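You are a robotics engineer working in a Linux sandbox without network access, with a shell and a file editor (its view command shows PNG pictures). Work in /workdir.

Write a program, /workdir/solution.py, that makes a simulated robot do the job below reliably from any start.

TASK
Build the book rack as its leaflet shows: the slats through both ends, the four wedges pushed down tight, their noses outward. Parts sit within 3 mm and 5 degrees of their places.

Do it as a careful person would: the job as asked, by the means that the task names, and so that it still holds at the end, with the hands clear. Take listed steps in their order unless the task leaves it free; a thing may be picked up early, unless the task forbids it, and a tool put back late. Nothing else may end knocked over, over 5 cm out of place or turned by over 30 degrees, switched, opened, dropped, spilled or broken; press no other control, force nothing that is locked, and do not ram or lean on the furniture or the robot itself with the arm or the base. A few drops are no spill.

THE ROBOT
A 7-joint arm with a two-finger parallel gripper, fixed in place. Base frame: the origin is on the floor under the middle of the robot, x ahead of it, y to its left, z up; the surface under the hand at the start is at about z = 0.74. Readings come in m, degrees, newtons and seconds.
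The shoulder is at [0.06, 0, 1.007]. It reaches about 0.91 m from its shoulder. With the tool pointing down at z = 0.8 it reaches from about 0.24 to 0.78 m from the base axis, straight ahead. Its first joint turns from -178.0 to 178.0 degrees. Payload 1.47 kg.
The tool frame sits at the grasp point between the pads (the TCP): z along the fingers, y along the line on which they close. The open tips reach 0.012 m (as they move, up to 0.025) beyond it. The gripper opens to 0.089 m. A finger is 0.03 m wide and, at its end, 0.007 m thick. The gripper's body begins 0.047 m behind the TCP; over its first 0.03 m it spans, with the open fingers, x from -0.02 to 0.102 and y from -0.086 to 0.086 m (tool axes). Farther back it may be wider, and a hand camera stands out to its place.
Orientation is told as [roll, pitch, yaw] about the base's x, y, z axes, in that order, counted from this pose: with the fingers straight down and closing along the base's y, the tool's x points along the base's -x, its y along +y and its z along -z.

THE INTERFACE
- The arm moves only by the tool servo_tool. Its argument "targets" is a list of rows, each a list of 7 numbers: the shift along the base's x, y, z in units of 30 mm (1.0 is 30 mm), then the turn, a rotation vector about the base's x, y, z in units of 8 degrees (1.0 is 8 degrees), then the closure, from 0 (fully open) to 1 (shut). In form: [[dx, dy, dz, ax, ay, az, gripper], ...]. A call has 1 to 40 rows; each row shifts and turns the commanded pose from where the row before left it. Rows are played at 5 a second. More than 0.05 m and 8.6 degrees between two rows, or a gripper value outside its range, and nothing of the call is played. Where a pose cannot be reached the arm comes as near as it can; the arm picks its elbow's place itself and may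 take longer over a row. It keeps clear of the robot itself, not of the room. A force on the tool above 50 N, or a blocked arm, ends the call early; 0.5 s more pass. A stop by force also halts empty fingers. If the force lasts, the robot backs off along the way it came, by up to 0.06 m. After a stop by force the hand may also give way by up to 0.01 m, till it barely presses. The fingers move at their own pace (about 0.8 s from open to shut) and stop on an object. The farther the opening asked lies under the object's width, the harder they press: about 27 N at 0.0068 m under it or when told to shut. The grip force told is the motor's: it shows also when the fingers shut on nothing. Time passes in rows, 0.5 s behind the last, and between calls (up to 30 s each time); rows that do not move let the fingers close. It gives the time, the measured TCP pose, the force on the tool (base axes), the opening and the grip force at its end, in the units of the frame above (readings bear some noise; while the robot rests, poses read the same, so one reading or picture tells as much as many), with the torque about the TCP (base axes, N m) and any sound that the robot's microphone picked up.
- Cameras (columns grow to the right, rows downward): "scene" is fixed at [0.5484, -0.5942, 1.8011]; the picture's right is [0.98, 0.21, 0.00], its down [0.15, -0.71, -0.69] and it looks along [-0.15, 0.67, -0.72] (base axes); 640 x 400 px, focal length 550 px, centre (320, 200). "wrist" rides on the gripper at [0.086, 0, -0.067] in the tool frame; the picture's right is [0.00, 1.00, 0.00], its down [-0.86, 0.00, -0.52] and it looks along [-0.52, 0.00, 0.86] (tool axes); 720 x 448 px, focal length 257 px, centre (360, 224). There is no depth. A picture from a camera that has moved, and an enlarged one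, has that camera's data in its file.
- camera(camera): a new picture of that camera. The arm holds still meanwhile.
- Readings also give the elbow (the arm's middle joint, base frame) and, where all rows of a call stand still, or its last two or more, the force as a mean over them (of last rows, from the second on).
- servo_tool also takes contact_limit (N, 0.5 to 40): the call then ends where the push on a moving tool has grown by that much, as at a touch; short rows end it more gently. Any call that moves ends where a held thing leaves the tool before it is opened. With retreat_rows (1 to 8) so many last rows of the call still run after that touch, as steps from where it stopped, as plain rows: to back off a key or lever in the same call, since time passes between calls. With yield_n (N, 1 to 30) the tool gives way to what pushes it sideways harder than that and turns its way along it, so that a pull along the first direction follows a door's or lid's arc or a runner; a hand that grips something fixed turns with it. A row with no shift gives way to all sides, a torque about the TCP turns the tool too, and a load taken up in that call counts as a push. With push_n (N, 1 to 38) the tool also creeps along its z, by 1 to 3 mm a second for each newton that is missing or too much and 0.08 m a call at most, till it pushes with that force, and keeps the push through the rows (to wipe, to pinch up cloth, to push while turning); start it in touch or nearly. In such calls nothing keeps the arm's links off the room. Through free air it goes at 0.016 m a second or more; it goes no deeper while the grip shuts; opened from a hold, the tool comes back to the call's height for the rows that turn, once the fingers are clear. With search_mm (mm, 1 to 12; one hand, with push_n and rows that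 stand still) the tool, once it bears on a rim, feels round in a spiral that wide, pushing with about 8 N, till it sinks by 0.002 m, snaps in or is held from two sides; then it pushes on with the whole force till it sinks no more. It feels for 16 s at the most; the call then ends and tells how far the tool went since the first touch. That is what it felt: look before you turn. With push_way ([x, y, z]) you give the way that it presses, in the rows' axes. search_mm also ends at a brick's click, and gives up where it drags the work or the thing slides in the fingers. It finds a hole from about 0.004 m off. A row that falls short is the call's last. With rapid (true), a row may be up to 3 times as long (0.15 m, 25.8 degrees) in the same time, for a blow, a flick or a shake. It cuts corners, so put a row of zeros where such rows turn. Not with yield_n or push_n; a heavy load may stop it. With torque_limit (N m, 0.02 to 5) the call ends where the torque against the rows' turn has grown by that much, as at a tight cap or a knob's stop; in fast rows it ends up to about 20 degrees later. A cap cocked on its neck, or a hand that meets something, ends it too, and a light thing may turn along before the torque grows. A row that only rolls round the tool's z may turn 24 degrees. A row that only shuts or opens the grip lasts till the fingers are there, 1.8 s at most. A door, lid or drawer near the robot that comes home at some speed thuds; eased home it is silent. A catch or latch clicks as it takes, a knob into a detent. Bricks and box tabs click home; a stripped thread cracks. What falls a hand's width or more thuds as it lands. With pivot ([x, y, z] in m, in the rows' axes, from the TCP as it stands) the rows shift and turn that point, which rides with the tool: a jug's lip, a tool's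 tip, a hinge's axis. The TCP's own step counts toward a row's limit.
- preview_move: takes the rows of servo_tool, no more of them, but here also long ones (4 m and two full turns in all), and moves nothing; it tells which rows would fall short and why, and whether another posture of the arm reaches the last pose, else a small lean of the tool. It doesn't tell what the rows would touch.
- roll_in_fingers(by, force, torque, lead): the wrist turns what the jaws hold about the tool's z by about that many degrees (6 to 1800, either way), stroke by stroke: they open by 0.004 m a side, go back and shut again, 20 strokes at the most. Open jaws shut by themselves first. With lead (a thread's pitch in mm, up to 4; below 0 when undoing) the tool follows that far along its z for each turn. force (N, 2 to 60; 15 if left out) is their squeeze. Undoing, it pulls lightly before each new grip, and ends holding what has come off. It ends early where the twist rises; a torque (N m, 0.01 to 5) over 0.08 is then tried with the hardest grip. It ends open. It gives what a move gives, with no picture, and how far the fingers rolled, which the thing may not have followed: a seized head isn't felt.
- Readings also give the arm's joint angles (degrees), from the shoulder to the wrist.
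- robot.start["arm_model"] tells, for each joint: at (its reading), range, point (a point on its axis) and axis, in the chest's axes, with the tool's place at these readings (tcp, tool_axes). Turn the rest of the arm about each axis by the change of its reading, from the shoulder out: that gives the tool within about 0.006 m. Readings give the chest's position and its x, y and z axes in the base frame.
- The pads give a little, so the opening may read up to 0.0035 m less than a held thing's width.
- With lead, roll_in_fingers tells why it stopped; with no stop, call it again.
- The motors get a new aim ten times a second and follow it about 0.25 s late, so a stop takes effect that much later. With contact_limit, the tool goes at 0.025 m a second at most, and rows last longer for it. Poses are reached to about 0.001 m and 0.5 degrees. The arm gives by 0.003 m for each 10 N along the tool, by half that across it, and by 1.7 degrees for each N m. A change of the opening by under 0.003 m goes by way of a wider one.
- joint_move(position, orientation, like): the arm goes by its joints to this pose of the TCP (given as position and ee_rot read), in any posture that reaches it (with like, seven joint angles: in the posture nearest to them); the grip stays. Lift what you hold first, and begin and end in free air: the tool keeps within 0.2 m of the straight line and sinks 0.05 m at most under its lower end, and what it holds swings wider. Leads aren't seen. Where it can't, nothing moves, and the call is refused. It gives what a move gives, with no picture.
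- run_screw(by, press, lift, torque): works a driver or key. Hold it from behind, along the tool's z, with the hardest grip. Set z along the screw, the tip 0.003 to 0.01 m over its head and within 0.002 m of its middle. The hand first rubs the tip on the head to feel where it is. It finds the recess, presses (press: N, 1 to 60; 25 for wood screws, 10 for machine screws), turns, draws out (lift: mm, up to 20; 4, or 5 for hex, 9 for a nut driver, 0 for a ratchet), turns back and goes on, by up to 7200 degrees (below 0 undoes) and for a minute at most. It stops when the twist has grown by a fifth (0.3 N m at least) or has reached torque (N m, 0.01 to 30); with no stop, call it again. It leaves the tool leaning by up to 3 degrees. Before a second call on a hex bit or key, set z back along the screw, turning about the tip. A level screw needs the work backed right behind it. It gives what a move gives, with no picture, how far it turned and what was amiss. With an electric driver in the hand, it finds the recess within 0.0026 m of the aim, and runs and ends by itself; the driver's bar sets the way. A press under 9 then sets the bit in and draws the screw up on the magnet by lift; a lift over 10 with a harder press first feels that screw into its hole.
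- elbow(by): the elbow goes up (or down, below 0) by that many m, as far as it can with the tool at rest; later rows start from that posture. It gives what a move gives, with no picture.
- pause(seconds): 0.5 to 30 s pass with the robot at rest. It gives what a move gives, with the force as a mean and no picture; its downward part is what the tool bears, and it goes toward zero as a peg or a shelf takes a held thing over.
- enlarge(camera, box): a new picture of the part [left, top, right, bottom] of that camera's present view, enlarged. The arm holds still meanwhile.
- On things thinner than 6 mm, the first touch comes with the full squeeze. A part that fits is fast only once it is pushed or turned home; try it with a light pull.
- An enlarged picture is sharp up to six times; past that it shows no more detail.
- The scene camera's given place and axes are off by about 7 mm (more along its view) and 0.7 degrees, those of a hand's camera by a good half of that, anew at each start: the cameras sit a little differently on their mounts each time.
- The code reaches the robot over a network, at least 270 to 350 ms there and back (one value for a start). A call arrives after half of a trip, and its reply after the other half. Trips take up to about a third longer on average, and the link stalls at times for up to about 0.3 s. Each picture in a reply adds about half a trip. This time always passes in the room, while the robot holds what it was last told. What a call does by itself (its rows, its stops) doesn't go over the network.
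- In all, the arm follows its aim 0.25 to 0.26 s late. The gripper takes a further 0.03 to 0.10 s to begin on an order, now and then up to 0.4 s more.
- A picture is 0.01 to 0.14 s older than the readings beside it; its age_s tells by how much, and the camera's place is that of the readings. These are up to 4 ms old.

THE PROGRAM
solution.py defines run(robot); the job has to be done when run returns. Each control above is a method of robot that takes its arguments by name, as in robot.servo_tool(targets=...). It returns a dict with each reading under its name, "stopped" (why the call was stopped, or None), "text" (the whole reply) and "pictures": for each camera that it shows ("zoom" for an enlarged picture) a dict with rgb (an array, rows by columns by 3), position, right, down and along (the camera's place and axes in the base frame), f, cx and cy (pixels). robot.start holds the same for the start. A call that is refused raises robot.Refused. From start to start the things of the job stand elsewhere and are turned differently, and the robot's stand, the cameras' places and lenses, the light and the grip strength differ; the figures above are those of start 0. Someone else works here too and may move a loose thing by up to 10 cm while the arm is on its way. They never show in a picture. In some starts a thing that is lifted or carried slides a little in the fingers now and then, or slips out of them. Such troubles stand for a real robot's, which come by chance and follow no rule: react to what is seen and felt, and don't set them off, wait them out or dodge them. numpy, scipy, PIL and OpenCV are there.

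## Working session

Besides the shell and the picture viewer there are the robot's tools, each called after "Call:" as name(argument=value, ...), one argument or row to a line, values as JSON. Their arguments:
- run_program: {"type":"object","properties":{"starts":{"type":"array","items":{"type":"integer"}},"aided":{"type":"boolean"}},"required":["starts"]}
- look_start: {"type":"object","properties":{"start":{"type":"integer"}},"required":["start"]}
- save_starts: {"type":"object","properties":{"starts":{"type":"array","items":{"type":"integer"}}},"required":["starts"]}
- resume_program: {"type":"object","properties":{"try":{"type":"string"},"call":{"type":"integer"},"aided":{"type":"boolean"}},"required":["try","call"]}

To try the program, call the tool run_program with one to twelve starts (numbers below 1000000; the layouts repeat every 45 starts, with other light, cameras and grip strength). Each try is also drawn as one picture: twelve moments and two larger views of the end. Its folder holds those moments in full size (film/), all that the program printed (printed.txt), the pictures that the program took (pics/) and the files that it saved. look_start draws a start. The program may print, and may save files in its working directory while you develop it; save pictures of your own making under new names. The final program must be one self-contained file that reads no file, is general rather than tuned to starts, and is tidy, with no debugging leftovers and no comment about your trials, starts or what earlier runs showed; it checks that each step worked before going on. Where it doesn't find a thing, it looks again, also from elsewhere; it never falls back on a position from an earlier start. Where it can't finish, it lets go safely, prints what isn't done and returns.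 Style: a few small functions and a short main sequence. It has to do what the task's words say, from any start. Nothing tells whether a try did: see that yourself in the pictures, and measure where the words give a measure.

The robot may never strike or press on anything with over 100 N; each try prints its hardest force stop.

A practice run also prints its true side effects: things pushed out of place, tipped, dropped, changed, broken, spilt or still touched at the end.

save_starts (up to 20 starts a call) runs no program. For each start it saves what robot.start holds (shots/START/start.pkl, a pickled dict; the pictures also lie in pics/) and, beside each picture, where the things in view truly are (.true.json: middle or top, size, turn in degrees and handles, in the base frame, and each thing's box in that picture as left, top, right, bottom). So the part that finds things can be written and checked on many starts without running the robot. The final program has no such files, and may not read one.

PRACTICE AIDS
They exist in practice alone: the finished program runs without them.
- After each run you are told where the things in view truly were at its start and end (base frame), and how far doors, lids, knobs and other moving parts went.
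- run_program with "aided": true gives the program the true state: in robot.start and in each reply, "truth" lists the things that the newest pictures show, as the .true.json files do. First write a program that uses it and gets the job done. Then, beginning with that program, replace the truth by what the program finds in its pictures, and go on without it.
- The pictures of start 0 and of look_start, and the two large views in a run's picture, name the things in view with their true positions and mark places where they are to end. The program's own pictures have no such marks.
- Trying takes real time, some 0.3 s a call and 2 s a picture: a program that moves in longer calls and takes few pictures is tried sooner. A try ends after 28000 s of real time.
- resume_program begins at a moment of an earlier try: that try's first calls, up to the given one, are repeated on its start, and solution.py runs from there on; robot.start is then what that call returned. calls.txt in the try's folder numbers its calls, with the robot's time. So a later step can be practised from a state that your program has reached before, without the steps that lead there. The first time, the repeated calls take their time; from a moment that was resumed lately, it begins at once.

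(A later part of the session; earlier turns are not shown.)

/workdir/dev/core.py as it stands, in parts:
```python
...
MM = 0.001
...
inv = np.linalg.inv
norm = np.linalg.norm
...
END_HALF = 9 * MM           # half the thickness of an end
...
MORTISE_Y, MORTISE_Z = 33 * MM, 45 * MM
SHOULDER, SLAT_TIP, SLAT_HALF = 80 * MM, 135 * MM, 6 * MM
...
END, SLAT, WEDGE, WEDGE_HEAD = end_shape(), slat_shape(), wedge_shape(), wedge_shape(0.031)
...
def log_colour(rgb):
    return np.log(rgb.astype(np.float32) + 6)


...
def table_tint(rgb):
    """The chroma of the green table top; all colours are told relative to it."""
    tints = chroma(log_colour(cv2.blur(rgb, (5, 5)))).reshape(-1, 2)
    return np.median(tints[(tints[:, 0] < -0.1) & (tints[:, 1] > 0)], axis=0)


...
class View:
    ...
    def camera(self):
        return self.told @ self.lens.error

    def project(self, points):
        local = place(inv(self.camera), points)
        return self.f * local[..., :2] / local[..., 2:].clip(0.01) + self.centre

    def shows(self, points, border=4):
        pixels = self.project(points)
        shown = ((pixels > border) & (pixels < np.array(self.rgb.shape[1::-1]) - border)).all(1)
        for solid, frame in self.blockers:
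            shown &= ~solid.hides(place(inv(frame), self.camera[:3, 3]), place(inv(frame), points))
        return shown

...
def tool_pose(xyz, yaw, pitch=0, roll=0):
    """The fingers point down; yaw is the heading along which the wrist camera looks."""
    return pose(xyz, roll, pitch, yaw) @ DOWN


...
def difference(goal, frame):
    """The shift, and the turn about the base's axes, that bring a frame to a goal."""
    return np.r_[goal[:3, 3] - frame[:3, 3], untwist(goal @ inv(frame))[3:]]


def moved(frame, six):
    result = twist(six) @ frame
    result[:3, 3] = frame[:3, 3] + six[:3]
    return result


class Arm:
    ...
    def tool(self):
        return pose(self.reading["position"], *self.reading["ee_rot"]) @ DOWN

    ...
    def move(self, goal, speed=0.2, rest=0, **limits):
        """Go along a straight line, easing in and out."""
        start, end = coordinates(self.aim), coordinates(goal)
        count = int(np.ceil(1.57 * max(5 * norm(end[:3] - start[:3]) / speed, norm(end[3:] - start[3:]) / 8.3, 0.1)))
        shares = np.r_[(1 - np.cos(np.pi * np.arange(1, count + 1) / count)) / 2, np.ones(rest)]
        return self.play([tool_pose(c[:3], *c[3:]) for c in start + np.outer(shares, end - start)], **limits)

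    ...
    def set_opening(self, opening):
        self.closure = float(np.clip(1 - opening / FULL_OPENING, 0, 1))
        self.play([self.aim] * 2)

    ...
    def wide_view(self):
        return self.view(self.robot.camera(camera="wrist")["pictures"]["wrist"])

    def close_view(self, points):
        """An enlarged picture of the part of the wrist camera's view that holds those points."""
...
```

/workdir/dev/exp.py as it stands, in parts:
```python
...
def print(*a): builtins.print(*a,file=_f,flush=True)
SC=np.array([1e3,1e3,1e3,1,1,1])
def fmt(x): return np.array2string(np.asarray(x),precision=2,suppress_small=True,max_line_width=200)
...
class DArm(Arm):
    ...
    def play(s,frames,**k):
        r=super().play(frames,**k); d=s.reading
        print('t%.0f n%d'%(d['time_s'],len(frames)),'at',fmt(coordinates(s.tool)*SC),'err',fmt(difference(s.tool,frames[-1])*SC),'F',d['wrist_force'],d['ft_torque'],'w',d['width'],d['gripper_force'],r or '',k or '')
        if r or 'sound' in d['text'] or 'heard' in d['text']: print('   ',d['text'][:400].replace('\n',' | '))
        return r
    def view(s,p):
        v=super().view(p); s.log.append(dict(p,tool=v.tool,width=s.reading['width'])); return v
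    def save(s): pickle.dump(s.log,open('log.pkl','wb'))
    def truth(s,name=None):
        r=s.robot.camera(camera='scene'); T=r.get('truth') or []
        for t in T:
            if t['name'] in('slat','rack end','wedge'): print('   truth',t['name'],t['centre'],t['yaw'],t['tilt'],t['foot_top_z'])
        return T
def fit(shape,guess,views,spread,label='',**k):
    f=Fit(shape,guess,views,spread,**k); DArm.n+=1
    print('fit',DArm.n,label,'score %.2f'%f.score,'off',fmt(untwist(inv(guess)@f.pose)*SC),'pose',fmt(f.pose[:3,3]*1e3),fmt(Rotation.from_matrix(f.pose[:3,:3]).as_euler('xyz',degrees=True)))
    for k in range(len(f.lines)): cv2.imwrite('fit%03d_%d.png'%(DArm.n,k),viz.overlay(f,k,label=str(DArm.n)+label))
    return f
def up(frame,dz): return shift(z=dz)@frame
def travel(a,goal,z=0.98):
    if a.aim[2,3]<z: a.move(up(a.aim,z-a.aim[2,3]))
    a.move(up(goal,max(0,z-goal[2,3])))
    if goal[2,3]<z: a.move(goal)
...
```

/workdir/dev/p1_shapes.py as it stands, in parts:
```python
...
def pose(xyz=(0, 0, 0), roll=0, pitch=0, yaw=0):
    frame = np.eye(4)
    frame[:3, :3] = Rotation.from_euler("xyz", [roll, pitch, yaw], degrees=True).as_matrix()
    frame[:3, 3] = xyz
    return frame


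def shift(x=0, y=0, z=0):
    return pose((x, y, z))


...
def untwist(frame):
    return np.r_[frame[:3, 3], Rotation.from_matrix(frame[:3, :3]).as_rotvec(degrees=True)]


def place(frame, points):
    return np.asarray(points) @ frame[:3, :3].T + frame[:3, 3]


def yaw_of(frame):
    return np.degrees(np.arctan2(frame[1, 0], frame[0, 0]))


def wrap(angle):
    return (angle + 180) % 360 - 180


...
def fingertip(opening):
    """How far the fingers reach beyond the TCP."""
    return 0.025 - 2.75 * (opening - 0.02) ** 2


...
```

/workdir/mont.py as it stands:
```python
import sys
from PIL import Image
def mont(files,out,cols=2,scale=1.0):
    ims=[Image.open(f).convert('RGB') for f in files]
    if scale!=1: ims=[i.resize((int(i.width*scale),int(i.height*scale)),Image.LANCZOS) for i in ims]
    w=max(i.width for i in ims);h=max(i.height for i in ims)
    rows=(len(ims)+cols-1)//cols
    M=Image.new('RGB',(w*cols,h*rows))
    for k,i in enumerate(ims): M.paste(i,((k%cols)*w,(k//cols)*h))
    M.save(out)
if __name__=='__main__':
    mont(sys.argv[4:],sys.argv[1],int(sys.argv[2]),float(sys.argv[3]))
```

```bash
cd /workdir/runs/014*; grep -E "^t" log.txt | sed 's/ F .*//' | cut -c1-120 | head -48
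```

```text
t79 n20 at [289.9 420.1 899.3 -45.3  -0.    0.1] err [-0.1   0.1  -0.7   0.07 -0.07 -0.3 ]
t80 n2 at [290.3 420.4 899.4 -45.2   0.    0.1] err [ 0.02  0.68 -0.6   0.07 -0.07 -0.2 ]
t82 n2 at [290.7 420.5 899.3 -45.3  -0.    0.1] err [ 0.13  1.07 -0.7   0.07 -0.07 -0.3 ]
t83 n2 at [292.2 420.  899.4 -45.3  -0.    0.1] err [ 1.35  0.85 -0.6   0.07 -0.07 -0.3 ]
t84 n2 at [291.3 419.8 899.3 -45.3  -0.    0.1] err [ 0.17  0.93 -0.7   0.07 -0.07 -0.3 ]
t85 n2 at [291.8 418.6 899.4 -45.3  -0.    0.1] err [ 0.39  0.01 -0.6   0.07 -0.07 -0.3 ]
t87 n2 at [291.7 418.8 899.4 -45.3  -0.    0.1] err [ 0.    0.5  -0.6   0.07 -0.07 -0.3 ]
t88 n2 at [291.7 418.6 898.3 -45.3  -0.    0.1] err [-0.28  0.58 -1.7   0.07 -0.07 -0.3 ]
t89 n2 at [292.7 419.3 898.4 -45.3  -0.    0.1] err [ 0.44  1.56 -1.6   0.07 -0.07 -0.3 ]
t90 n2 at [293.2 418.4 898.4 -45.3  -0.    0.1] err [ 0.65  0.95 -1.6   0.07 -0.07 -0.3 ]
t92 n2 at [294.3 417.9 898.4 -45.3  -0.    0.1] err [ 1.47  0.73 -1.6   0.07 -0.07 -0.3 ]
t93 n2 at [294.3 417.9 898.4 -45.3  -0.    0.1] err [ 1.75  0.45 -1.6   0.07 -0.07 -0.3 ]
t94 n2 at [293.2 418.3 898.4 -45.3  -0.    0.1] err [ 0.94  0.56 -1.6   0.07 -0.07 -0.3 ]
t95 n2 at [292.9 418.4 899.7 -45.3  -0.    0.1] err [ 0.92  0.38 -0.3   0.07 -0.07 -0.3 ]
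t96 n2 at [292.9 418.3 899.6 -45.3  -0.    0.1] err [ 1.2  -0.   -0.4   0.07 -0.07 -0.3 ]
t98 n2 at [293.5 418.9 899.6 -45.3  -0.    0.1] err [ 2.09  0.31 -0.4   0.07 -0.07 -0.3 ]
t99 n2 at [292.  419.6 899.8 -45.2   0.    0.1] err [ 0.87  0.73 -0.2   0.07 -0.07 -0.2 ]
t100 n2 at [291.8 419.5 898.4 -45.3  -0.    0.1] err [ 0.95  0.35 -1.6   0.07 -0.07 -0.3 ]
t102 n2 at [291.8 419.5 898.6 -45.3  -0.    0.1] err [ 1.23  0.07 -1.4   0.07 -0.07 -0.3 ]
t103 n2 at [291.8 419.5 898.6 -45.3  -0.    0.1] err [ 1.23  0.07 -1.4   0.07 -0.07 -0.2 ]
t104 n2 at [291.5 420.6 898.7 -45.3  -0.    0.1] err [ 0.93  1.17 -1.3   0.07 -0.07 -0.1 ]
t105 n2 at [291.7 420.4 899.8 -45.3  -0.    0.1] err [ 1.13  0.97 -0.2   0.07 -0.07 -0.  ]
t106 n2 at [291.7 420.4 899.6 -45.3  -0.    0.1] err [ 1.13  0.97 -0.4   0.07 -0.07  0.1 ]
t108 n2 at [291.2 419.7 899.6 -45.8  -0.    0.1] err [ 0.63  0.27 -0.4   0.07 -0.07 -0.3 ]
t109 n2 at [291.2 419.7 899.6 -45.8  -0.    0.1] err [ 0.63  0.27 -0.4   0.07 -0.07 -0.2 ]
t110 n2 at [291.2 419.7 899.6 -45.8  -0.    0.1] err [ 0.63  0.27 -0.4   0.07 -0.07 -0.1 ]
t111 n2 at [291.2 419.7 899.6 -45.8  -0.    0.1] err [ 0.63  0.27 -0.4   0.07 -0.07 -0.  ]
t113 n2 at [291.2 419.7 899.6 -45.8  -0.    0.1] err [ 0.63  0.27 -0.4   0.07 -0.07  0.1 ]
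t114 n2 at [291.2 419.7 899.6 -46.3  -0.    0.1] err [ 0.63  0.27 -0.4   0.07 -0.07 -0.3 ]
t115 n2 at [291.3 419.8 900.9 -46.3  -0.    0.1] err [ 0.73  0.37  0.9  -0.   -0.14 -0.3 ]
t116 n2 at [291.2 419.5 899.5 -46.3  -0.    0.1] err [ 0.63  0.07 -0.5  -0.07 -0.21 -0.3 ]
t118 n2 at [291.  419.9 900.2 -46.2   0.3   0.2] err [ 0.43  0.47  0.2   0.14 -0.14 -0.2 ]
t119 n2 at [290.6 420.8 900.2 -46.2   0.3   0.2] err [ 0.03  1.37  0.2   0.07 -0.21 -0.2 ]
t120 n2 at [290.7 420.7 900.1 -46.2   0.3   0.2] err [ 0.13  1.27  0.1  -0.01 -0.28 -0.2 ]
t121 n2 at [291.5 420.1 899.5 -46.2   0.8   0.3] err [ 0.93  0.67 -0.5   0.35 -0.08 -0.2 ]
t123 n2 at [291.3 420.1 899.5 -46.2   0.7   0.3] err [ 0.73  0.67 -0.5   0.21 -0.22 -0.2 ]
t124 n2 at [291.3 420.1 899.5 -46.2   0.7   0.3] err [ 0.73  0.67 -0.5   0.14 -0.29 -0.2 ]
t125 n2 at [291.3 420.1 899.5 -46.2   0.7   0.3] err [ 0.73  0.67 -0.5   0.06 -0.35 -0.2 ]
t126 n2 at [291.3 420.1 899.5 -46.2   0.7   0.3] err [ 0.73  0.67 -0.5  -0.01 -0.42 -0.2 ]
t128 n2 at [291.3 420.1 899.5 -46.2   0.7   0.3] err [ 0.74  0.66 -0.2  -0.01 -0.42 -0.2 ]
t129 n2 at [291.3 420.1 899.5 -46.2   0.7   0.3] err [ 0.74  0.66  0.1  -0.01 -0.42 -0.2 ]
t130 n2 at [290.4 419.7 898.5 -46.2   0.7   0.3] err [-0.15  0.25 -0.6  -0.01 -0.42 -0.2 ]
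t131 n2 at [291.5 420.3 898.4 -46.2   0.7   0.3] err [ 0.95  0.85 -0.4  -0.01 -0.42 -0.2 ]
t133 n2 at [291.4 420.2 898.4 -46.2   0.7   0.3] err [ 0.85  0.75 -0.1  -0.01 -0.42 -0.2 ]
t134 n2 at [291.4 420.2 898.4 -46.2   0.7   0.3] err [ 0.86  0.74  0.2  -0.01 -0.42 -0.2 ]
t135 n2 at [291.1 421.2 897.5 -46.2   0.7   0.3] err [ 0.56  1.74 -0.4  -0.01 -0.42 -0.2 ]
t136 n2 at [291.1 421.1 897.5 -46.2   0.7   0.3] err [ 0.56  1.64 -0.1  -0.01 -0.42 -0.2 ]
t141 n20 at [308.5 402.5 897.2 -46.2   0.7   0.3] err [ 0.6   1.02  0.04 -0.01 -0.42 -0.2 ]
```

```bash
cd /workdir; cat >> dev/exp.py <<'E'
def bare_tenon(view,slat):
    """How much of the tenon at the slat's +x end shows before the end's face."""
    xs=np.arange(.070,.124,.00025)
    pts=np.array([[(x,y,SLAT_HALF) for x in xs] for y in (-.012,-.010,-.008,.008,.010,.012)])
    px=view.project(place(slat,pts)).astype('f4')
    c=log_colour(cv2.remap(cv2.GaussianBlur(view.rgb.astype('f4'),(0,0),1),px,None,cv2.INTER_LINEAR).mean(0))
    d=(c[:-6]-c[6:])@[1.5,0,-.5]
    d*=view.shows(place(slat,pts[0]))[6:]
    return xs[3+d.argmax()]-SHOULDER,d.max()
def true_of(a,name,near):
    T=a.robot.camera(camera='scene')['truth']+a.robot.camera(camera='wrist')['truth']
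    return min([t for t in T if t['name']==name],key=lambda t:norm(np.array(t['centre'][:2])-near[:2]))
DArm.quiet=False
_play=DArm.play
def _p(s,frames,**k):
    return Arm.play(s,frames,**k) if s.quiet else _play(s,frames,**k)
DArm.play=_p
def settle(a,goal,tol=.0005,n=8):
    for i in range(n):
        e=difference(goal,a.tool)
        if norm(e[:3])<tol and norm(e[3:])<.4: break
        e[:3]*=.6; e[3:]*=(norm(e[3:])>=.4)
        a.play([moved(a.aim,e)])
E
cat > solution.py <<'E'
import sys
sys.path.insert(0,'/workdir/dev')
from exp import *
def run(robot):
    a=DArm(robot,11); a.quiet=True
    slat=pose((.1337,.5867,.767),yaw=-128.7)
    rel=tool_pose((.0,0,fingertip(.042)-.006),0)
    a.set_opening(.06)
    travel(a,up(slat@rel,.1))
    v=a.close_view(place(slat,SLAT.corners)); a.lens.tint=table_tint(a.wide_view().rgb); slat=fit(SLAT,slat,[v],[2,2,.5,.1,.1,2],'slat').pose
    a.move(slat@rel,speed=.1); settle(a,slat@rel); a.set_opening(0)
    held=inv(a.tool)@slat
    a.move(up(a.aim,.12),speed=.1,rest=3)
    end=pose((.385,.339,.7405),yaw=135); side=1
    V=[(0,0,0,.03),(.0405,0,0,.03),(.0405,0,2,.01),(0,-.0015,0,.03),(.039,-.0015,0,.03),(.0405,0,0,.1),(.0405,0,0,.03),(0,-.0015,0,.1),(.039,-.003,0,.03)]
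    for w,dz,wig,speed in V:
        e=true_of(a,'rack end',end[:3,3]); end=pose((*e['centre'][:2],.7405),yaw=e['yaw'])
        yaw=yaw_of(end)+180
        look=tool_pose(place(end,(.10,.07,.17)),yaw,0)
        a.move(up(a.aim,max(0,.91-a.aim[2,3]))); a.move(look,rest=2)
        vs=[a.close_view(place(end,END.corners)),a.close_view(place(a.tool@held,SLAT.corners))]; t=vs[0].tool
        f=fit(SLAT,t@held,vs[1:],[3,.3,1,.3,2,.3],'held'); held=inv(t)@f.pose
        end=fit(END,end,vs[:1],[2,2,.2,.1,.1,1],'end',blockers=[(SLAT,f.pose)]).pose
        seat=lambda out,turn=0: end@shift(END_HALF,side*MORTISE_Y,MORTISE_Z+dz*(out<.05))@pose(yaw=turn)@shift(SHOULDER+out)@pose(yaw=180)
        a.move(up(seat(.075)@inv(held),.1)); a.move(seat(.075)@inv(held),speed=.1); a.set_opening(w)
        a.move(seat(.06)@inv(held),speed=.05); settle(a,seat(.06)@inv(held))
        bias=difference(a.aim,a.tool); print('start err',fmt(untwist(inv(seat(.06))@a.tool@held)*SC))
        outs=np.linspace(.06,-.002,int(.062/speed*5)+1)[1:]
        a.play([moved(seat(o,wig*(o<.04)*[0,1,0,-1][k%4])@inv(held),bias) for k,o in enumerate(outs)]+[moved(seat(-.002)@inv(held),bias)])
        v=a.close_view(place(a.tool@held,SLAT.corners)); f=fit(SLAT,v.tool@held,[v],[3,.3,1,.3,2,.3],'held',blockers=[(END,end)])
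        v=a.close_view(place(f.pose,SLAT.corners[SLAT.corners[:,0]>.06])); b=bare_tenon(v,f.pose); held=inv(v.tool)@f.pose
        e=true_of(a,'rack end',end[:3,3])
        print('RESULT',(w,dz,wig,speed),'bare %.1f'%(b[0]*1e3),'(%.2f)'%b[1],'end moved',fmt(place(inv(end),e['centre'])*1e3),'%.1f'%wrap(e['yaw']-yaw_of(end)),e['tilt'],'F',a.reading['wrist_force'],a.reading['ft_torque'],a.reading['gripper_force'],'slat',fmt(untwist(inv(seat(0))@f.pose)*SC))
        a.set_opening(.0405)
        for i in range(3):
            a.play([moved(seat(o,2*[0,1,0,-1][k%4])@inv(held),bias) for k,o in enumerate(np.linspace(.03*i,.03*i+.03,21))])
            e=true_of(a,'rack end',end[:3,3]); x=place(inv(end),e['centre'])[0]
            print('   back',i,'end at %.1f'%(x*1e3))
            if .03*i+.03-x>.058: break
        else: a.move(seat(.12)@inv(held),speed=.03)
        a.set_opening(0)
    a.save()
E
```

```text
(no output)
```

Call:
resume_program(
  try="013_start11",
  call=24,
  aided=true,
)

```text
start 11: the program ran to its end; ended at 449 s after 267 calls; force stops 0; side effects: book slat1 is still touched; picture: runs/015_start11/film.png
truly, at the start (base frame, m): rack end middle [0.357, 0.375, 0.802], turned -159.0 degrees; rack end middle [0.435, 0.126, 0.811], turned 24.0 degrees; slat middle [0.068, 0.64, 0.767], turned 51.0 degrees; slat middle [0.134, 0.587, 0.767], turned 51.0 degrees; wedge middle [0.524, 0.064, 0.782], turned -47.0 degrees; wedge middle [0.564, 0.102, 0.782], turned -47.0 degrees; wedge middle [0.605, 0.139, 0.782], turned -47.0 degrees; wedge middle [0.645, 0.177, 0.782], turned -47.0 degrees; slat board middle [0.101, 0.614, 0.75], turned -39.0 degrees; duster middle [-0.115, 0.732, 0.758], its own corners [[-0.116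, 0.819, 0.741], [-0.004, 0.764, 0.753], [-0.161, 0.6, 0.741], [-0.22, 0.778, 0.741]], 34% lying open
truly, at the end (base frame, m): rack end middle [0.376, 0.325, 0.802], turned 155.0 degrees; rack end middle [0.449, 0.119, 0.811], turned 22.0 degrees; slat middle [0.068, 0.64, 0.767], turned 51.0 degrees; slat middle [0.215, 0.363, 0.786], turned 156.0 degrees; wedge middle [0.536, 0.054, 0.782], turned -49.0 degrees; wedge middle [0.577, 0.09, 0.782], turned -49.0 degrees; wedge middle [0.619, 0.126, 0.782], turned -49.0 degrees; wedge middle [0.66, 0.162, 0.782], turned -49.0 degrees; slat board middle [0.101, 0.614, 0.75], turned -39.0 degrees; book rack leaflet middle [0.508, 0.638, 0.873], turned -41.0 degrees; wedge board middle [0.567, 0.17, 0.759], turned -49.0 degrees
```

```bash
cd /workdir/runs/015*; cut -c1-250 log.txt
```

```text
fit 1 slat score 0.68 off [-0.39 -0.08  0.    0.    0.04 -0.05] pose [133.88 587.05 767.  ] [   0.      0.04 -128.75]
fit 2 held score 0.66 off [ 0.43 -0.22 -0.07  0.    0.04 -0.04] pose [264.72 361.38 892.63] [  0.13   0.18 -45.  ]
fit 3 end score 0.71 off [ 0.44  0.14  0.03  0.   -0.01  0.19] pose [384.59 339.21 740.53] [  0.    -0.01 135.19]
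start err [-1.11  0.16 -0.63  0.21  0.16 -0.17]
fit 4 held score 0.69 off [-0.02  0.09  0.19 -0.01 -0.07  0.02] pose [298.75 375.81 786.53] [  0.03  -0.23 -44.98]
RESULT (0, 0, 0, 0.03) bare 27.3 (0.01) end moved [-40.73  -0.72  61.48] 25.8 0 F [-1.0, -0.2, -1.4] [-0.01, 0.05, 0.04] 27.6 slat [ 2.3  -1.54  0.99  0.03 -0.25 -0.17]
   back 0 end at -40.7
fit 5 held score 0.69 off [-0.12 -0.06 -0.16 -0.03  0.11 -0.08] pose [295.99 276.2  891.8 ] [ -0.27   0.38 -18.99]
fit 6 end score 0.72 off [-0.18 -0.14  0.02 -0.   -0.01 -0.1 ] pose [414.22 311.07 740.52] [ -0.    -0.01 160.9 ]
start err [ 0.01 -0.5  -0.33  0.06  0.02  0.05]
fit 7 held score 0.63 off [ 0.02  0.06  0.48 -0.01  0.28 -0.07] pose [321.13 308.38 786.64] [  0.07   0.29 -19.05]
RESULT (0.0405, 0, 0, 0.03) bare -1.7 (0.87) end moved [-1.69 -0.52 61.48] 0.1 0 F [-0.4, 1.4, -0.5] [-0.02, 0.0, 0.03] 4.4 slat [1.91 0.   1.1  0.06 0.28 0.05]
   back 0 end at 0.5
   back 1 end at 2.4
   back 2 end at 2.4
fit 8 held score 0.69 off [ 0.48 -0.06 -1.25 -0.03 -0.21  0.02] pose [296.56 281.38 893.23] [  0.11   0.19 -20.02]
fit 9 end score 0.71 off [-0.65 -0.15  0.04 -0.   -0.02 -0.12] pose [412.67 311.92 740.54] [ -0.    -0.02 159.88]
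start err [-0.27 -0.15  0.14  0.13  0.19  0.13]
fit 10 held score 0.64 off [-0.24 -0.01  0.17 -0.01 -0.66 -0.06] pose [320.08 310.98 784.67] [  0.08  -0.78 -20.42]
RESULT (0.0405, 0, 2, 0.01) bare 1.0 (0.70) end moved [-3.77  0.65 61.46] 0.1 0 F [0.6, 0.1, -0.4] [-0.01, -0.03, 0.02] 4.0 slat [ 2.37  0.27 -0.91  0.08 -0.8  -0.3 ]
   back 0 end at -2.5
   back 1 end at -2.5
fit 11 held score 0.70 off [ 0.32  0.01 -1.14 -0.01 -0.2   0.05] pose [298.11 283.41 890.07] [ -0.18  -0.48 -21.18]
fit 12 end score 0.71 off [-0.02 -0.09  0.03 -0.01 -0.02  0.23] pose [415.05 311.08 740.53] [ -0.01  -0.02 159.23]
start err [-0.31  0.1  -0.21  0.31  0.12  0.06]
fit 13 held score 0.65 off [-0.11 -0.09  0.33  0.   -0.27 -0.04] pose [321.69 310.66 786.12] [ -0.03  -0.1  -20.71]
RESULT (0, -0.0015, 0, 0.03) bare 20.3 (0.77) end moved [-21.14  -0.46  62.47] 1.8 0 F [-0.2, 0.8, -3.3] [0.07, 0.26, 0.05] 26.0 slat [ 1.84 -0.49  2.06 -0.04 -0.12  0.06]
   back 0 end at -19.3
   back 1 end at -19.3
fit 14 held score 0.71 off [ 0.24  0.16 -0.92 -0.02 -0.53 -0.03] pose [317.7  276.49 889.24] [ -0.03  -1.38 -21.06]
fit 15 end score 0.71 off [-0.54  0.2   0.02 -0.01 -0.01  0.05] pose [433.44 303.62 740.52] [ -0.01  -0.01 159.05]
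start err [ 1.17  0.08  0.89  0.09 -0.13 -0.08]
fit 16 held score 0.65 off [-0.46 -0.03  0.51  0.   -1.1   0.02] pose [339.32 304.82 783.62] [  0.07  -1.   -20.95]
RESULT (0.039, -0.0015, 0, 0.03) bare 21.3 (0.70) end moved [-21.56  -1.18  61.48] -0.0 0 F [-0.3, 1.7, -0.7] [0.02, 0.08, 0.08] 9.6 slat [ 0.67  0.47 -0.41  0.06 -1.01 -0.  ]
   back 0 end at 4.3
   back 1 end at 24.3
   back 2 end at 24.3
fit 17 held score 0.69 off [ 1.6   0.03 -0.79 -0.03 -0.8  -0.05] pose [294.59 286.93 890.63] [ -0.31  -3.03 -22.14]
fit 18 end score 0.70 off [-0.04 -0.01  0.02  0.   -0.01  0.13] pose [411.04 312.99 740.52] [  0.    -0.01 158.13]
start err [-0.3   0.16  0.19  0.3   0.13  0.  ]
fit 19 held score 0.66 off [-0.23  0.04  0.48 -0.   -1.12  0.07] pose [316.89 313.94 783.51] [ -0.04  -1.3  -21.8 ]
RESULT (0.0405, 0, 0, 0.1) bare 4.8 (0.68) end moved [-5.71  0.93 61.48] -0.1 0 F [0.1, -1.3, 1.0] [0.01, 0.06, 0.0] 5.1 slat [ 1.27 -1.2  -2.03 -0.03 -1.31  0.07]
   back 0 end at 0.1
   back 1 end at -0.3
fit 20 held score 0.69 off [ 0.53 -0.14 -0.8  -0.01 -0.37 -0.17] pose [293.94 286.46 888.82] [ -0.06  -4.71 -23.31]
fit 21 end score 0.71 off [ 0.37 -0.34  0.02 -0.   -0.02  0.06] pose [410.79 312.46 740.52] [ -0.    -0.02 157.06]
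start err [ 0.21  0.28  0.13  0.29  0.04 -0.03]
fit 22 held score 0.66 off [-0.02  0.08  0.2  -0.    0.22  0.1 ] pose [317.72 315.49 785.87] [ -0.06  -0.02 -22.91]
RESULT (0.0405, 0, 0, 0.03) bare -1.0 (0.76) end moved [-1.66  0.87 61.48] -0.1 0 F [-1.2, 0.1, 1.1] [0.01, 0.03, -0.02] 4.3 slat [ 2.1  -0.49  0.32 -0.06 -0.04  0.04]
   back 0 end at -0.7
   back 1 end at -0.7
fit 23 held score 0.69 off [ 0.16 -0.1  -0.95 -0.01 -0.57 -0.1 ] pose [294.95 286.8  889.57] [ -0.12  -4.92 -23.01]
fit 24 end score 0.71 off [ 0.36 -0.31  0.01 -0.   -0.01 -0.22] pose [410.79 311.43 740.51] [ -0.    -0.01 156.78]
start err [-0.3   0.31  0.12  0.19 -0.22  0.14]
fit 25 held score 0.68 off [-0.08  0.    0.35 -0.   -0.71  0.02] pose [318.69 315.55 784.86] [  0.03  -0.37 -23.5 ]
RESULT (0, -0.0015, 0, 0.1) bare 0.3 (0.68) end moved [-2.58  0.44 61.49] 1.2 0 F [-1.0, 0.5, 0.5] [-0.03, 0.0, -0.01] 26.5 slat [ 2.72  0.48  0.83  0.02 -0.39 -0.28]
   back 0 end at 14.4
   back 1 end at 20.3
   back 2 end at 20.3
fit 26 held score 0.67 off [ 0.62 -0.09 -0.63 -0.01 -0.65 -0.05] pose [275.58 295.85 887.83] [ -0.06  -6.28 -24.47]
fit 27 end score 0.71 off [-0.    0.2   0.01 -0.   -0.01 -0.42] pose [391.92 318.81 740.51] [ -0.    -0.01 155.58]
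start err [-0.34  0.33  0.03  0.25  0.03 -0.16]
fit 28 held score 0.67 off [ 0.09  0.02  0.31  0.   -1.08  0.04] pose [298.13 324.63 784.34] [ -0.06  -0.82 -24.41]
RESULT (0.039, -0.003, 0, 0.03) bare 13.3 (0.75) end moved [-14.31  -0.12  61.49] 1.4 0 F [0.8, 0.1, -0.7] [0.0, 0.07, -0.03] 9.8 slat [ 1.2  -0.48  1.83 -0.06 -0.82  0.01]
   back 0 end at 13.9
   back 1 end at 17.1
   back 2 end at 17.1
```

```bash
cd /workdir
cat > solution.py <<'E'
import sys
sys.path.insert(0,'/workdir/dev')
from exp import *
def run(robot):
    a=DArm(robot,11); a.quiet=True
    end=pose((.385,.339,.7405),yaw=135); done=[]
    for c,side in (((.1337,.5867,.767),1),((.068,.64,.767),-1)):
        slat=pose(c,yaw=-128.7)
        rel=tool_pose((.0,0,fingertip(.042)-.006),0)
        a.set_opening(.06)
        travel(a,up(slat@rel,.1))
        v=a.close_view(place(slat,SLAT.corners)); a.lens.tint=table_tint(a.wide_view().rgb); slat=fit(SLAT,slat,[v],[2,2,.5,.1,.1,2],'slat').pose
        a.move(slat@rel,speed=.1); settle(a,slat@rel); a.set_opening(0)
        held=inv(a.tool)@slat
        a.move(up(a.aim,.12),speed=.1,rest=3)
        yaw=yaw_of(end)+180
        a.move(tool_pose(place(end,(.10,.07*side,.17)),yaw,0),rest=2)
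        vs=[a.close_view(place(end,END.corners)),a.close_view(place(a.tool@held,SLAT.corners))]; t=vs[0].tool
        f=fit(SLAT,t@held,vs[1:],[3,.3,1,.3,2,.3],'held'); held=inv(t)@f.pose
        end=fit(END,end,vs[:1],[4,4,.2,.1,.1,2],'end',blockers=[(SLAT,f.pose)]+done).pose
        seat=lambda out,turn=0: end@shift(END_HALF,side*MORTISE_Y,MORTISE_Z)@pose(yaw=turn)@shift(SHOULDER+out)@pose(yaw=180)
        a.move(up(seat(.075)@inv(held),.1)); a.move(seat(.075)@inv(held),speed=.1); a.set_opening(.0408)
        a.move(seat(.06)@inv(held),speed=.05); settle(a,seat(.06)@inv(held))
        bias=difference(a.aim,a.tool); print('start err',fmt(untwist(inv(seat(.06))@a.tool@held)*SC))
        at=.06;to=-.002;wig=0
        for i in range(4):
            outs=np.linspace(at,to,max(8,int((at-to)/.03*5))+1)[1:]
            a.play([moved(seat(o,wig*[0,1,0,-1][k%4])@inv(held),bias) for k,o in enumerate(outs)]+[moved(seat(to)@inv(held),bias)])
            v=a.close_view(place(a.tool@held,SLAT.corners)); f=fit(SLAT,v.tool@held,[v],[3,.3,1,.3,2,.3],'held',blockers=[(END,end)])
            v=a.close_view(place(f.pose,SLAT.corners[SLAT.corners[:,0]>.06])); b=bare_tenon(v,f.pose)
            print('RESULT bare %.1f'%(b[0]*1e3),'(%.2f)'%b[1],'F',a.reading['wrist_force'],a.reading['ft_torque'],a.reading['gripper_force'],'slat',fmt(untwist(inv(seat(0))@f.pose)*SC))
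            if b[0]<.0005: break
            at=to;to-=b[0]+.002;wig=2
        a.set_opening(.052); a.move(up(a.aim,.12),speed=.08)
        end=end@shift(to+.002)
        a.move(tool_pose(place(end,(.03,0,.2)),yaw,10),rest=2)
        vs=[a.close_view(place(end,END.corners)),a.close_view(place(seat(0),SLAT.corners))]
        end=fit(END,end,vs,[3,3,.2,.1,.5,2],'end',blockers=[(SLAT,seat(0))]+done).pose
        f=fit(SLAT,seat(0),vs,[2,.5,2,.5,2,1],'free',blockers=[(END,end)]); done.append((SLAT,f.pose))
        print('  slat in mortise frame',fmt(untwist(inv(seat(0))@f.pose)*SC))
    a.truth(); a.save(); print('end',end.tolist())
E
```

```text
(no output)
```

Call:
resume_program(
  try="013_start11",
  call=24,
  aided=true,
)

```text
start 11: the program ran to its end; ended at 185 s after 74 calls; force stops 0; side effects: none; picture: runs/016_start11/film.png
truly, at the start (base frame, m): rack end middle [0.357, 0.375, 0.802], turned -159.0 degrees; rack end middle [0.435, 0.126, 0.811], turned 24.0 degrees; slat middle [0.068, 0.64, 0.767], turned 51.0 degrees; slat middle [0.134, 0.587, 0.767], turned 51.0 degrees; wedge middle [0.524, 0.064, 0.782], turned -47.0 degrees; wedge middle [0.564, 0.102, 0.782], turned -47.0 degrees; wedge middle [0.605, 0.139, 0.782], turned -47.0 degrees; wedge middle [0.645, 0.177, 0.782], turned -47.0 degrees; slat board middle [0.101, 0.614, 0.75], turned -39.0 degrees; duster middle [-0.115, 0.732, 0.758], its own corners [[-0.116, 0.819, 0.741], [-0.004, 0.764, 0.753], [-0.161, 0.6, 0.741], [-0.22, 0.778, 0.741]], 34% lying open
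truly, at the end (base frame, m): rack end middle [0.392, 0.332, 0.802], turned 133.0 degrees; rack end middle [0.435, 0.126, 0.811], turned 24.0 degrees; slat middle [0.292, 0.481, 0.746], turned 134.0 degrees; slat middle [0.247, 0.429, 0.746], turned 137.0 degrees; wedge middle [0.524, 0.064, 0.782], turned -47.0 degrees; wedge middle [0.564, 0.102, 0.782], turned -47.0 degrees; wedge middle [0.605, 0.139, 0.782], turned -47.0 degrees; wedge middle [0.645, 0.177, 0.782], turned -47.0 degrees; wedge board middle [0.551, 0.182, 0.759], turned -47.0 degrees; book rack leaflet middle [0.508, 0.638, 0.873], turned -41.0 degrees
```

```bash
cd /workdir/runs/016*; cut -c1-250 log.txt; tail -2 calls.txt; rm -f /tmp/m.png; python3 ../../mont.py /tmp/m.png 2 1 $(ls fit*.png | tail -4)
```

```text
fit 1 slat score 0.68 off [-0.12  0.05 -0.01  0.    0.03 -0.04] pose [133.82 586.76 766.99] [   0.      0.03 -128.74]
fit 2 held score 0.66 off [ 0.05 -0.36 -0.14  0.    0.06  0.06] pose [265.02 361.92 892.22] [  0.36  -0.15 -45.23]
fit 3 end score 0.71 off [ 0.46 -0.2   0.03 -0.01 -0.02  0.16] pose [384.81 339.47 740.53] [ -0.01  -0.02 135.16]
start err [-0.32  0.15  0.28  0.29 -0.12  0.05]
fit 4 held score 0.10 off [ 0.08 -0.04  0.06  0.    0.46  0.07] pose [299.15 377.08 785.43] [ -0.23   0.48 -44.69]
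RESULT bare -2.0 (0.02) F [0.3, 1.3, 0.5] [0.03, 0.0, 0.0] 0.1 slat [ 1.72 -0.72 -0.12 -0.24  0.46  0.15]
fit 5 end score 0.69 off [ 0.08 -0.11  0.06 -0.02 -0.05  0.09] pose [384.83 339.6  740.59] [ -0.03  -0.07 135.26]
fit 6 free score 0.17 off [-0.65 -0.61  0.89 -0.01 -0.01 -1.  ] pose [297.52 378.77 786.57] [  0.01   0.05 -45.75]
  slat in mortise frame [-0.65 -0.61  0.89 -0.01 -0.01 -1.  ]
fit 7 slat score 0.69 off [ 0.33  0.81 -0.06  0.    0.03  0.  ] pose [ 68.43 639.24 766.94] [   0.      0.03 -128.7 ]
fit 8 held score 0.71 off [ 0.05 -0.03  0.01 -0.01  0.14 -0.04] pose [365.19 461.34 893.8 ] [ -0.09   0.37 -45.04]
fit 9 end score 0.74 off [ 0.39  0.2  -0.   -0.   -0.01  0.1 ] pose [384.42 339.73 740.59] [ -0.03  -0.07 135.36]
start err [-0.43 -0.27  0.56  0.26 -0.21 -0.  ]
fit 10 held score 0.12 off [ 0.39  0.04  0.14 -0.    0.7  -0.07] pose [345.88 422.8  785.29] [ -0.04   1.17 -44.71]
RESULT bare 30.0 (0.01) F [-0.2, -0.2, -0.1] [-0.01, -0.01, -0.01] 0.1 slat [ 3.16 -0.96 -0.43 -0.07  1.09 -0.07]
fit 11 held score 0.15 off [ 0.12  0.02 -0.37 -0.   -2.55 -0.08] pose [369.17 401.32 784.56] [ -0.11  -2.2  -44.84]
RESULT bare 33.8 (0.14) F [-0.5, -0.6, -0.7] [0.02, -0.02, -0.01] 0.1 slat [34.82  0.13 -1.12 -0.15 -2.27 -0.2 ]
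fit 12 held score 0.14 off [ 0.29 -0.06 -0.31  0.   -2.2   0.1 ] pose [394.14 375.98 784.89] [ -0.14  -2.02 -44.71]
RESULT bare 0.3 (0.13) F [0.2, 0.7, -0.9] [-0.01, 0.0, 0.01] 0.0 slat [70.39 -0.36 -0.75 -0.17 -2.09 -0.07]
fit 13 end score 0.07 off [-1.35 -0.02  0.    0.   -0.08 -0.34] pose [433.6  291.2  740.51] [ -0.03  -0.15 135.02]
fit 14 free score 0.11 off [ 0.3   0.63  0.68  0.05  0.52 -1.68] pose [394.69 377.58 786.44] [  0.06   0.68 -46.66]
  slat in mortise frame [ 0.3   0.63  0.68  0.05  0.52 -1.68]
   truth rack end [0.392, 0.332, 0.802] 133.0 0 [0.74, 0.864]
   truth rack end [0.435, 0.126, 0.811] 24.0 0 [0.749, 0.873]
   truth slat [0.292, 0.481, 0.746] 134.0 0 [0.74, 0.752]
   truth slat [0.247, 0.429, 0.746] 137.0 0 [0.74, 0.752]
   truth wedge [0.524, 0.064, 0.782] -47.0 1 [0.75, 0.814]
   truth wedge [0.564, 0.102, 0.782] -47.0 1 [0.75, 0.814]
   truth wedge [0.605, 0.139, 0.782] -47.0 1 [0.75, 0.814]
   truth wedge [0.645, 0.177, 0.782] -47.0 1 [0.75, 0.814]
end [[-0.7073976392680241, -0.7068141301646375, 0.0015379719221532207, 0.4335954668179557], [0.7068108126203374, -0.7073991466376129, -0.0022186706279704003, 0.2911962609711989], [0.002656147775314526, -0.00048242718045518514, 0.9999963560648668, 0.7
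97 184.1 s enlarge
98 185.2 s camera
```

View /tmp/m.png

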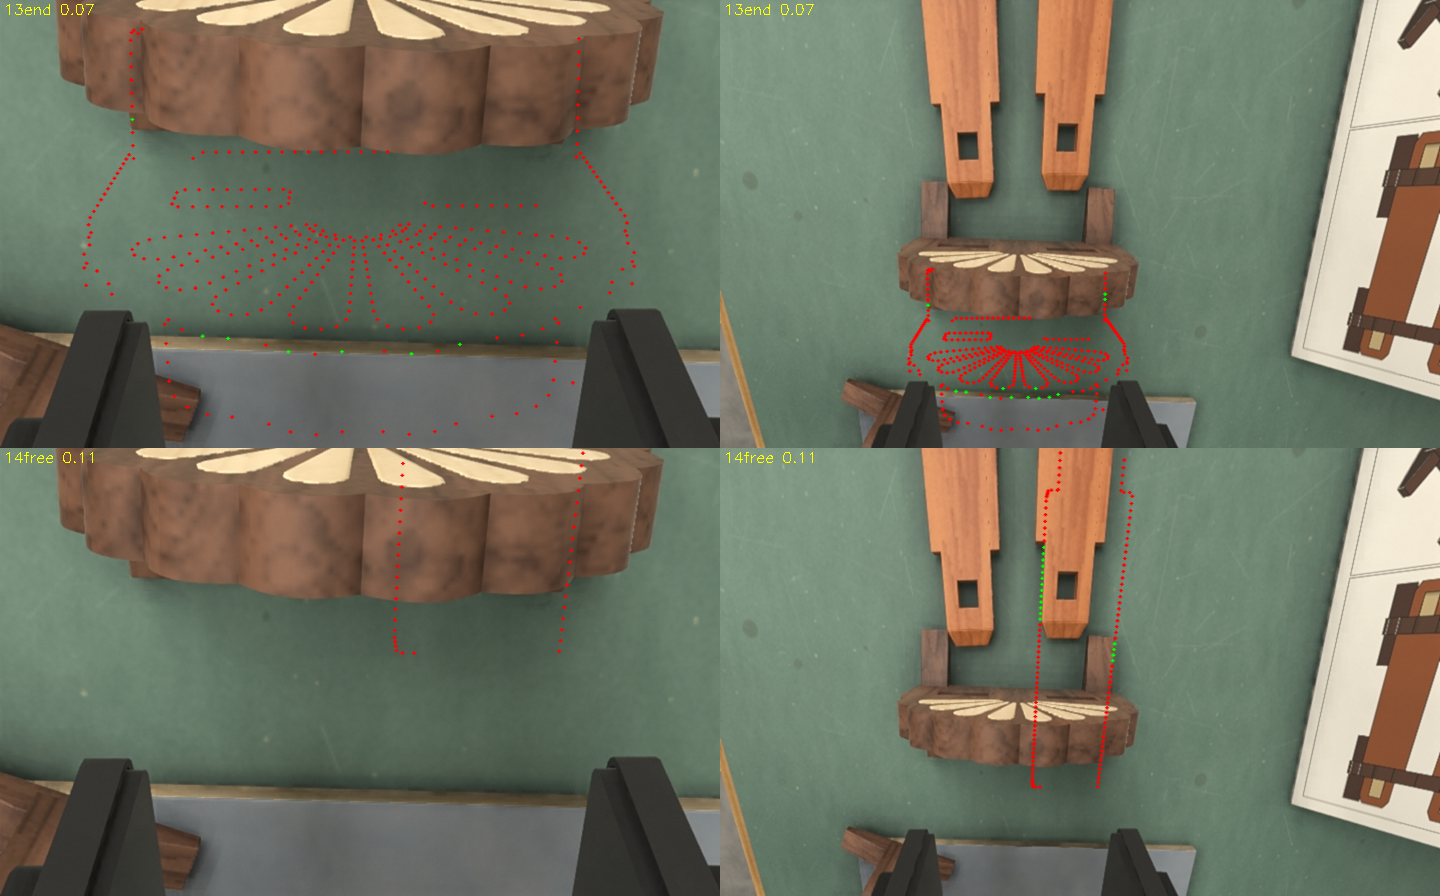

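```bash
cd /workdir; cat > solution.py <<'E'
import sys
sys.path.insert(0,'/workdir/dev')
from exp import *
def run(robot):
    a=DArm(robot,11); a.quiet=True
    slat=pose((.1337,.5867,.767),yaw=-128.7)
    rel=tool_pose((.0,0,fingertip(.042)-.006),0)
    a.set_opening(.06)
    travel(a,up(slat@rel,.1)); a.move(slat@rel,speed=.1); settle(a,slat@rel)
    for w in (.0415,.0412,.041,.0408,.0406,.0404,.0402,.04,.0395,.039):
        a.set_opening(0); a.move(up(slat@rel,.003),speed=.03); w0=a.reading['width'],a.reading['gripper_force']
        a.set_opening(w); o=[(a.reading['width'],a.reading['gripper_force'])]
        for i in range(2): a.play([a.aim]*2); o.append((a.reading['width'],a.reading['gripper_force']))
        print(w,w0,o, a.reading['text'][-150:] if w==.0408 else '')
        a.move(slat@rel,speed=.03); a.set_opening(.05)
    for w in (.0412,.0408,.0404,.04):
        a.set_opening(w); print('from open',w,a.reading['width'],a.reading['gripper_force']); a.set_opening(.05)
    a.set_opening(0); a.move(up(slat@rel,.003),speed=.03)
    for w in (.038,.04,.0404,.0408,.0412,.0415):
        a.set_opening(w); print('steps',w,a.reading['width'],a.reading['gripper_force'])
E
```

```text
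(no output)
```

Call:
resume_program(
  try="013_start11",
  call=24,
)

```text
start 11: the program ran to its end; ended at 206 s after 98 calls; force stops 0; side effects: book slat1 is still touched; picture: runs/017_start11/film.png
truly, at the start (base frame, m): rack end middle [0.357, 0.375, 0.802], turned -159.0 degrees; rack end middle [0.435, 0.126, 0.811], turned 24.0 degrees; slat middle [0.068, 0.64, 0.767], turned 51.0 degrees; slat middle [0.134, 0.587, 0.767], turned 51.0 degrees; wedge middle [0.524, 0.064, 0.782], turned -47.0 degrees; wedge middle [0.564, 0.102, 0.782], turned -47.0 degrees; wedge middle [0.605, 0.139, 0.782], turned -47.0 degrees; wedge middle [0.645, 0.177, 0.782], turned -47.0 degrees; slat board middle [0.101, 0.614, 0.75], turned -39.0 degrees; duster middle [-0.115, 0.732, 0.758], its own corners [[-0.116, 0.819, 0.741], [-0.004, 0.764, 0.753], [-0.161, 0.6, 0.741], [-0.22, 0.778, 0.741]], 34% lying open
truly, at the end (base frame, m): rack end middle [0.385, 0.339, 0.802], turned 135.0 degrees; rack end middle [0.435, 0.126, 0.811], turned 24.0 degrees; slat middle [0.068, 0.64, 0.767], turned 51.0 degrees; slat middle [0.134, 0.587, 0.77], turned 51.0 degrees; wedge middle [0.524, 0.064, 0.782], turned -47.0 degrees; wedge middle [0.564, 0.102, 0.782], turned -47.0 degrees; wedge middle [0.605, 0.139, 0.782], turned -47.0 degrees; wedge middle [0.645, 0.177, 0.782], turned -47.0 degrees; slat board middle [0.101, 0.613, 0.75], turned -39.0 degrees; orange t-shirt middle [0.046, 0.861, 0.783], its own corners (two of the hem, then the upper outer ends) [[0.118, 0.801, 0.744], [0.027, 0.856, 0.742], [0.193, 0.895, 0.752], [0.044, 0.769, 0.741]], the middle of its top edge [-0.009, 0.962, 0.744], 12% lying open; duster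 middle [-0.115, 0.732, 0.758], its own corners [[-0.116, 0.819, 0.741], [-0.004, 0.764, 0.753], [-0.161, 0.6, 0.741], [-0.22, 0.778, 0.741]], 34% lying open; book rack leaflet middle [0.508, 0.638, 0.873], turned -41.0 degrees
```

```bash
cd /workdir/runs/017*; cut -c1-350 log.txt
```

```text
0.0415 (0.042, 27.9) [(0.042, 0.6), (0.042, 0.3), (0.042, 1.0)] 
0.0412 (0.042, 27.6) [(0.042, 3.3), (0.042, 3.2), (0.042, 3.1)] 
0.041 (0.0421, 28.3) [(0.0421, 3.1), (0.0421, 3.0), (0.0421, 2.9)] 
0.0408 (0.0424, 27.0) [(0.0424, 4.3), (0.0424, 3.4), (0.0424, 3.7)] w a turn about the tool's z of: [170.0, -240.0]
chest position: [0.0, -0.0001, 1.0069]
chest axes: [[1.0, 0.0, 0.0], [0.0, 1.0, 0.0], [0.0, 0.0, 1.0]]
0.0406 (0.0417, 27.6) [(0.0417, 4.0), (0.0417, 4.4), (0.0417, 4.3)] 
0.0404 (0.042, 27.9) [(0.042, 4.1), (0.042, 4.5), (0.042, 4.4)] 
0.0402 (0.042, 27.2) [(0.042, 4.2), (0.042, 4.3), (0.042, 4.6)] 
0.04 (0.0419, 27.8) [(0.0419, 6.6), (0.0419, 6.8), (0.0419, 6.2)] 
0.0395 (0.0422, 27.8) [(0.0422, 7.1), (0.0422, 6.9), (0.0422, 7.1)] 
0.039 (0.042, 27.7) [(0.042, 9.5), (0.042, 9.8), (0.042, 9.3)] 
from open 0.0412 0.0421 0.8
from open 0.0408 0.0421 3.3
from open 0.0404 0.0422 5.6
from open 0.04 0.0419 6.0
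steps 0.038 0.042 11.6
steps 0.04 0.042 6.1
steps 0.0404 0.042 5.6
steps 0.0408 0.042 6.4
steps 0.0412 0.042 3.0
steps 0.0415 0.042 3.4
```

```bash
cd /workdir; cat >> dev/exp.py <<'E'
def loosen(a,force):
    w=a.reading['width']; o=[]
    for under in (4,2.6,1.9,1.5,1.1,.8,.5):
        a.set_opening(w-under*MM); o.append(a.reading['gripper_force'])
        if a.reading['gripper_force']<force: break
    print('loosen',o)
E
cp runs/016*/solution.py solution.py; sed -i 's/a.set_opening(.0408)/loosen(a,5)/' solution.py; python3 -c "
import pickle;print(pickle.load(open('/workdir/shots/0/start.pkl','rb'))['text'][:1500])"
```

```text
time_s: 0.0
position: [0.2025, 0.3502, 1.0347]
ee_rot: [0.0, -0.1, 0.0]
wrist_force: [-0.3, -0.7, -0.1]
ft_torque: [-0.01, 0.02, 0.02]
width: 0.0889
gripper_force: 0.1
joint angles: [63.7, -19.6, 3.6, 125.4, 1.2, 74.2, -113.2]
elbow: [0.0361, -0.0416, 1.3022]
chest position: [0.0, 0.0, 1.007]
chest axes: [[1.0, 0.0, 0.0], [0.0, 1.0, 0.0], [0.0, 0.0, 1.0]]
```

Call:
resume_program(
  try="013_start11",
  call=24,
  aided=true,
)

```text
start 11: the program ran to its end; ended at 208 s after 89 calls; force stops 0; side effects: none; picture: runs/018_start11/film.png
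truly, at the start (base frame, m): rack end middle [0.357, 0.375, 0.802], turned -159.0 degrees; rack end middle [0.435, 0.126, 0.811], turned 24.0 degrees; slat middle [0.068, 0.64, 0.767], turned 51.0 degrees; slat middle [0.134, 0.587, 0.767], turned 51.0 degrees; wedge middle [0.524, 0.064, 0.782], turned -47.0 degrees; wedge middle [0.564, 0.102, 0.782], turned -47.0 degrees; wedge middle [0.605, 0.139, 0.782], turned -47.0 degrees; wedge middle [0.645, 0.177, 0.782], turned -47.0 degrees; slat board middle [0.101, 0.614, 0.75], turned -39.0 degrees; duster middle [-0.115, 0.732, 0.758], its own corners [[-0.116, 0.819, 0.741], [-0.004, 0.764, 0.753], [-0.161, 0.6, 0.741], [-0.22, 0.778, 0.741]], 34% lying open
truly, at the end (base frame, m): rack end middle [0.434, 0.274, 0.802], turned 131.0 degrees; rack end middle [0.435, 0.126, 0.811], turned 24.0 degrees; slat middle [0.364, 0.444, 0.746], turned 149.0 degrees; slat middle [0.244, 0.43, 0.746], turned 130.0 degrees; wedge middle [0.524, 0.064, 0.782], turned -47.0 degrees; wedge middle [0.564, 0.102, 0.782], turned -47.0 degrees; wedge middle [0.605, 0.139, 0.782], turned -47.0 degrees; wedge middle [0.645, 0.177, 0.782], turned -47.0 degrees; wedge board middle [0.551, 0.182, 0.759], turned -47.0 degrees; book rack leaflet middle [0.508, 0.638, 0.873], turned -41.0 degrees
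```

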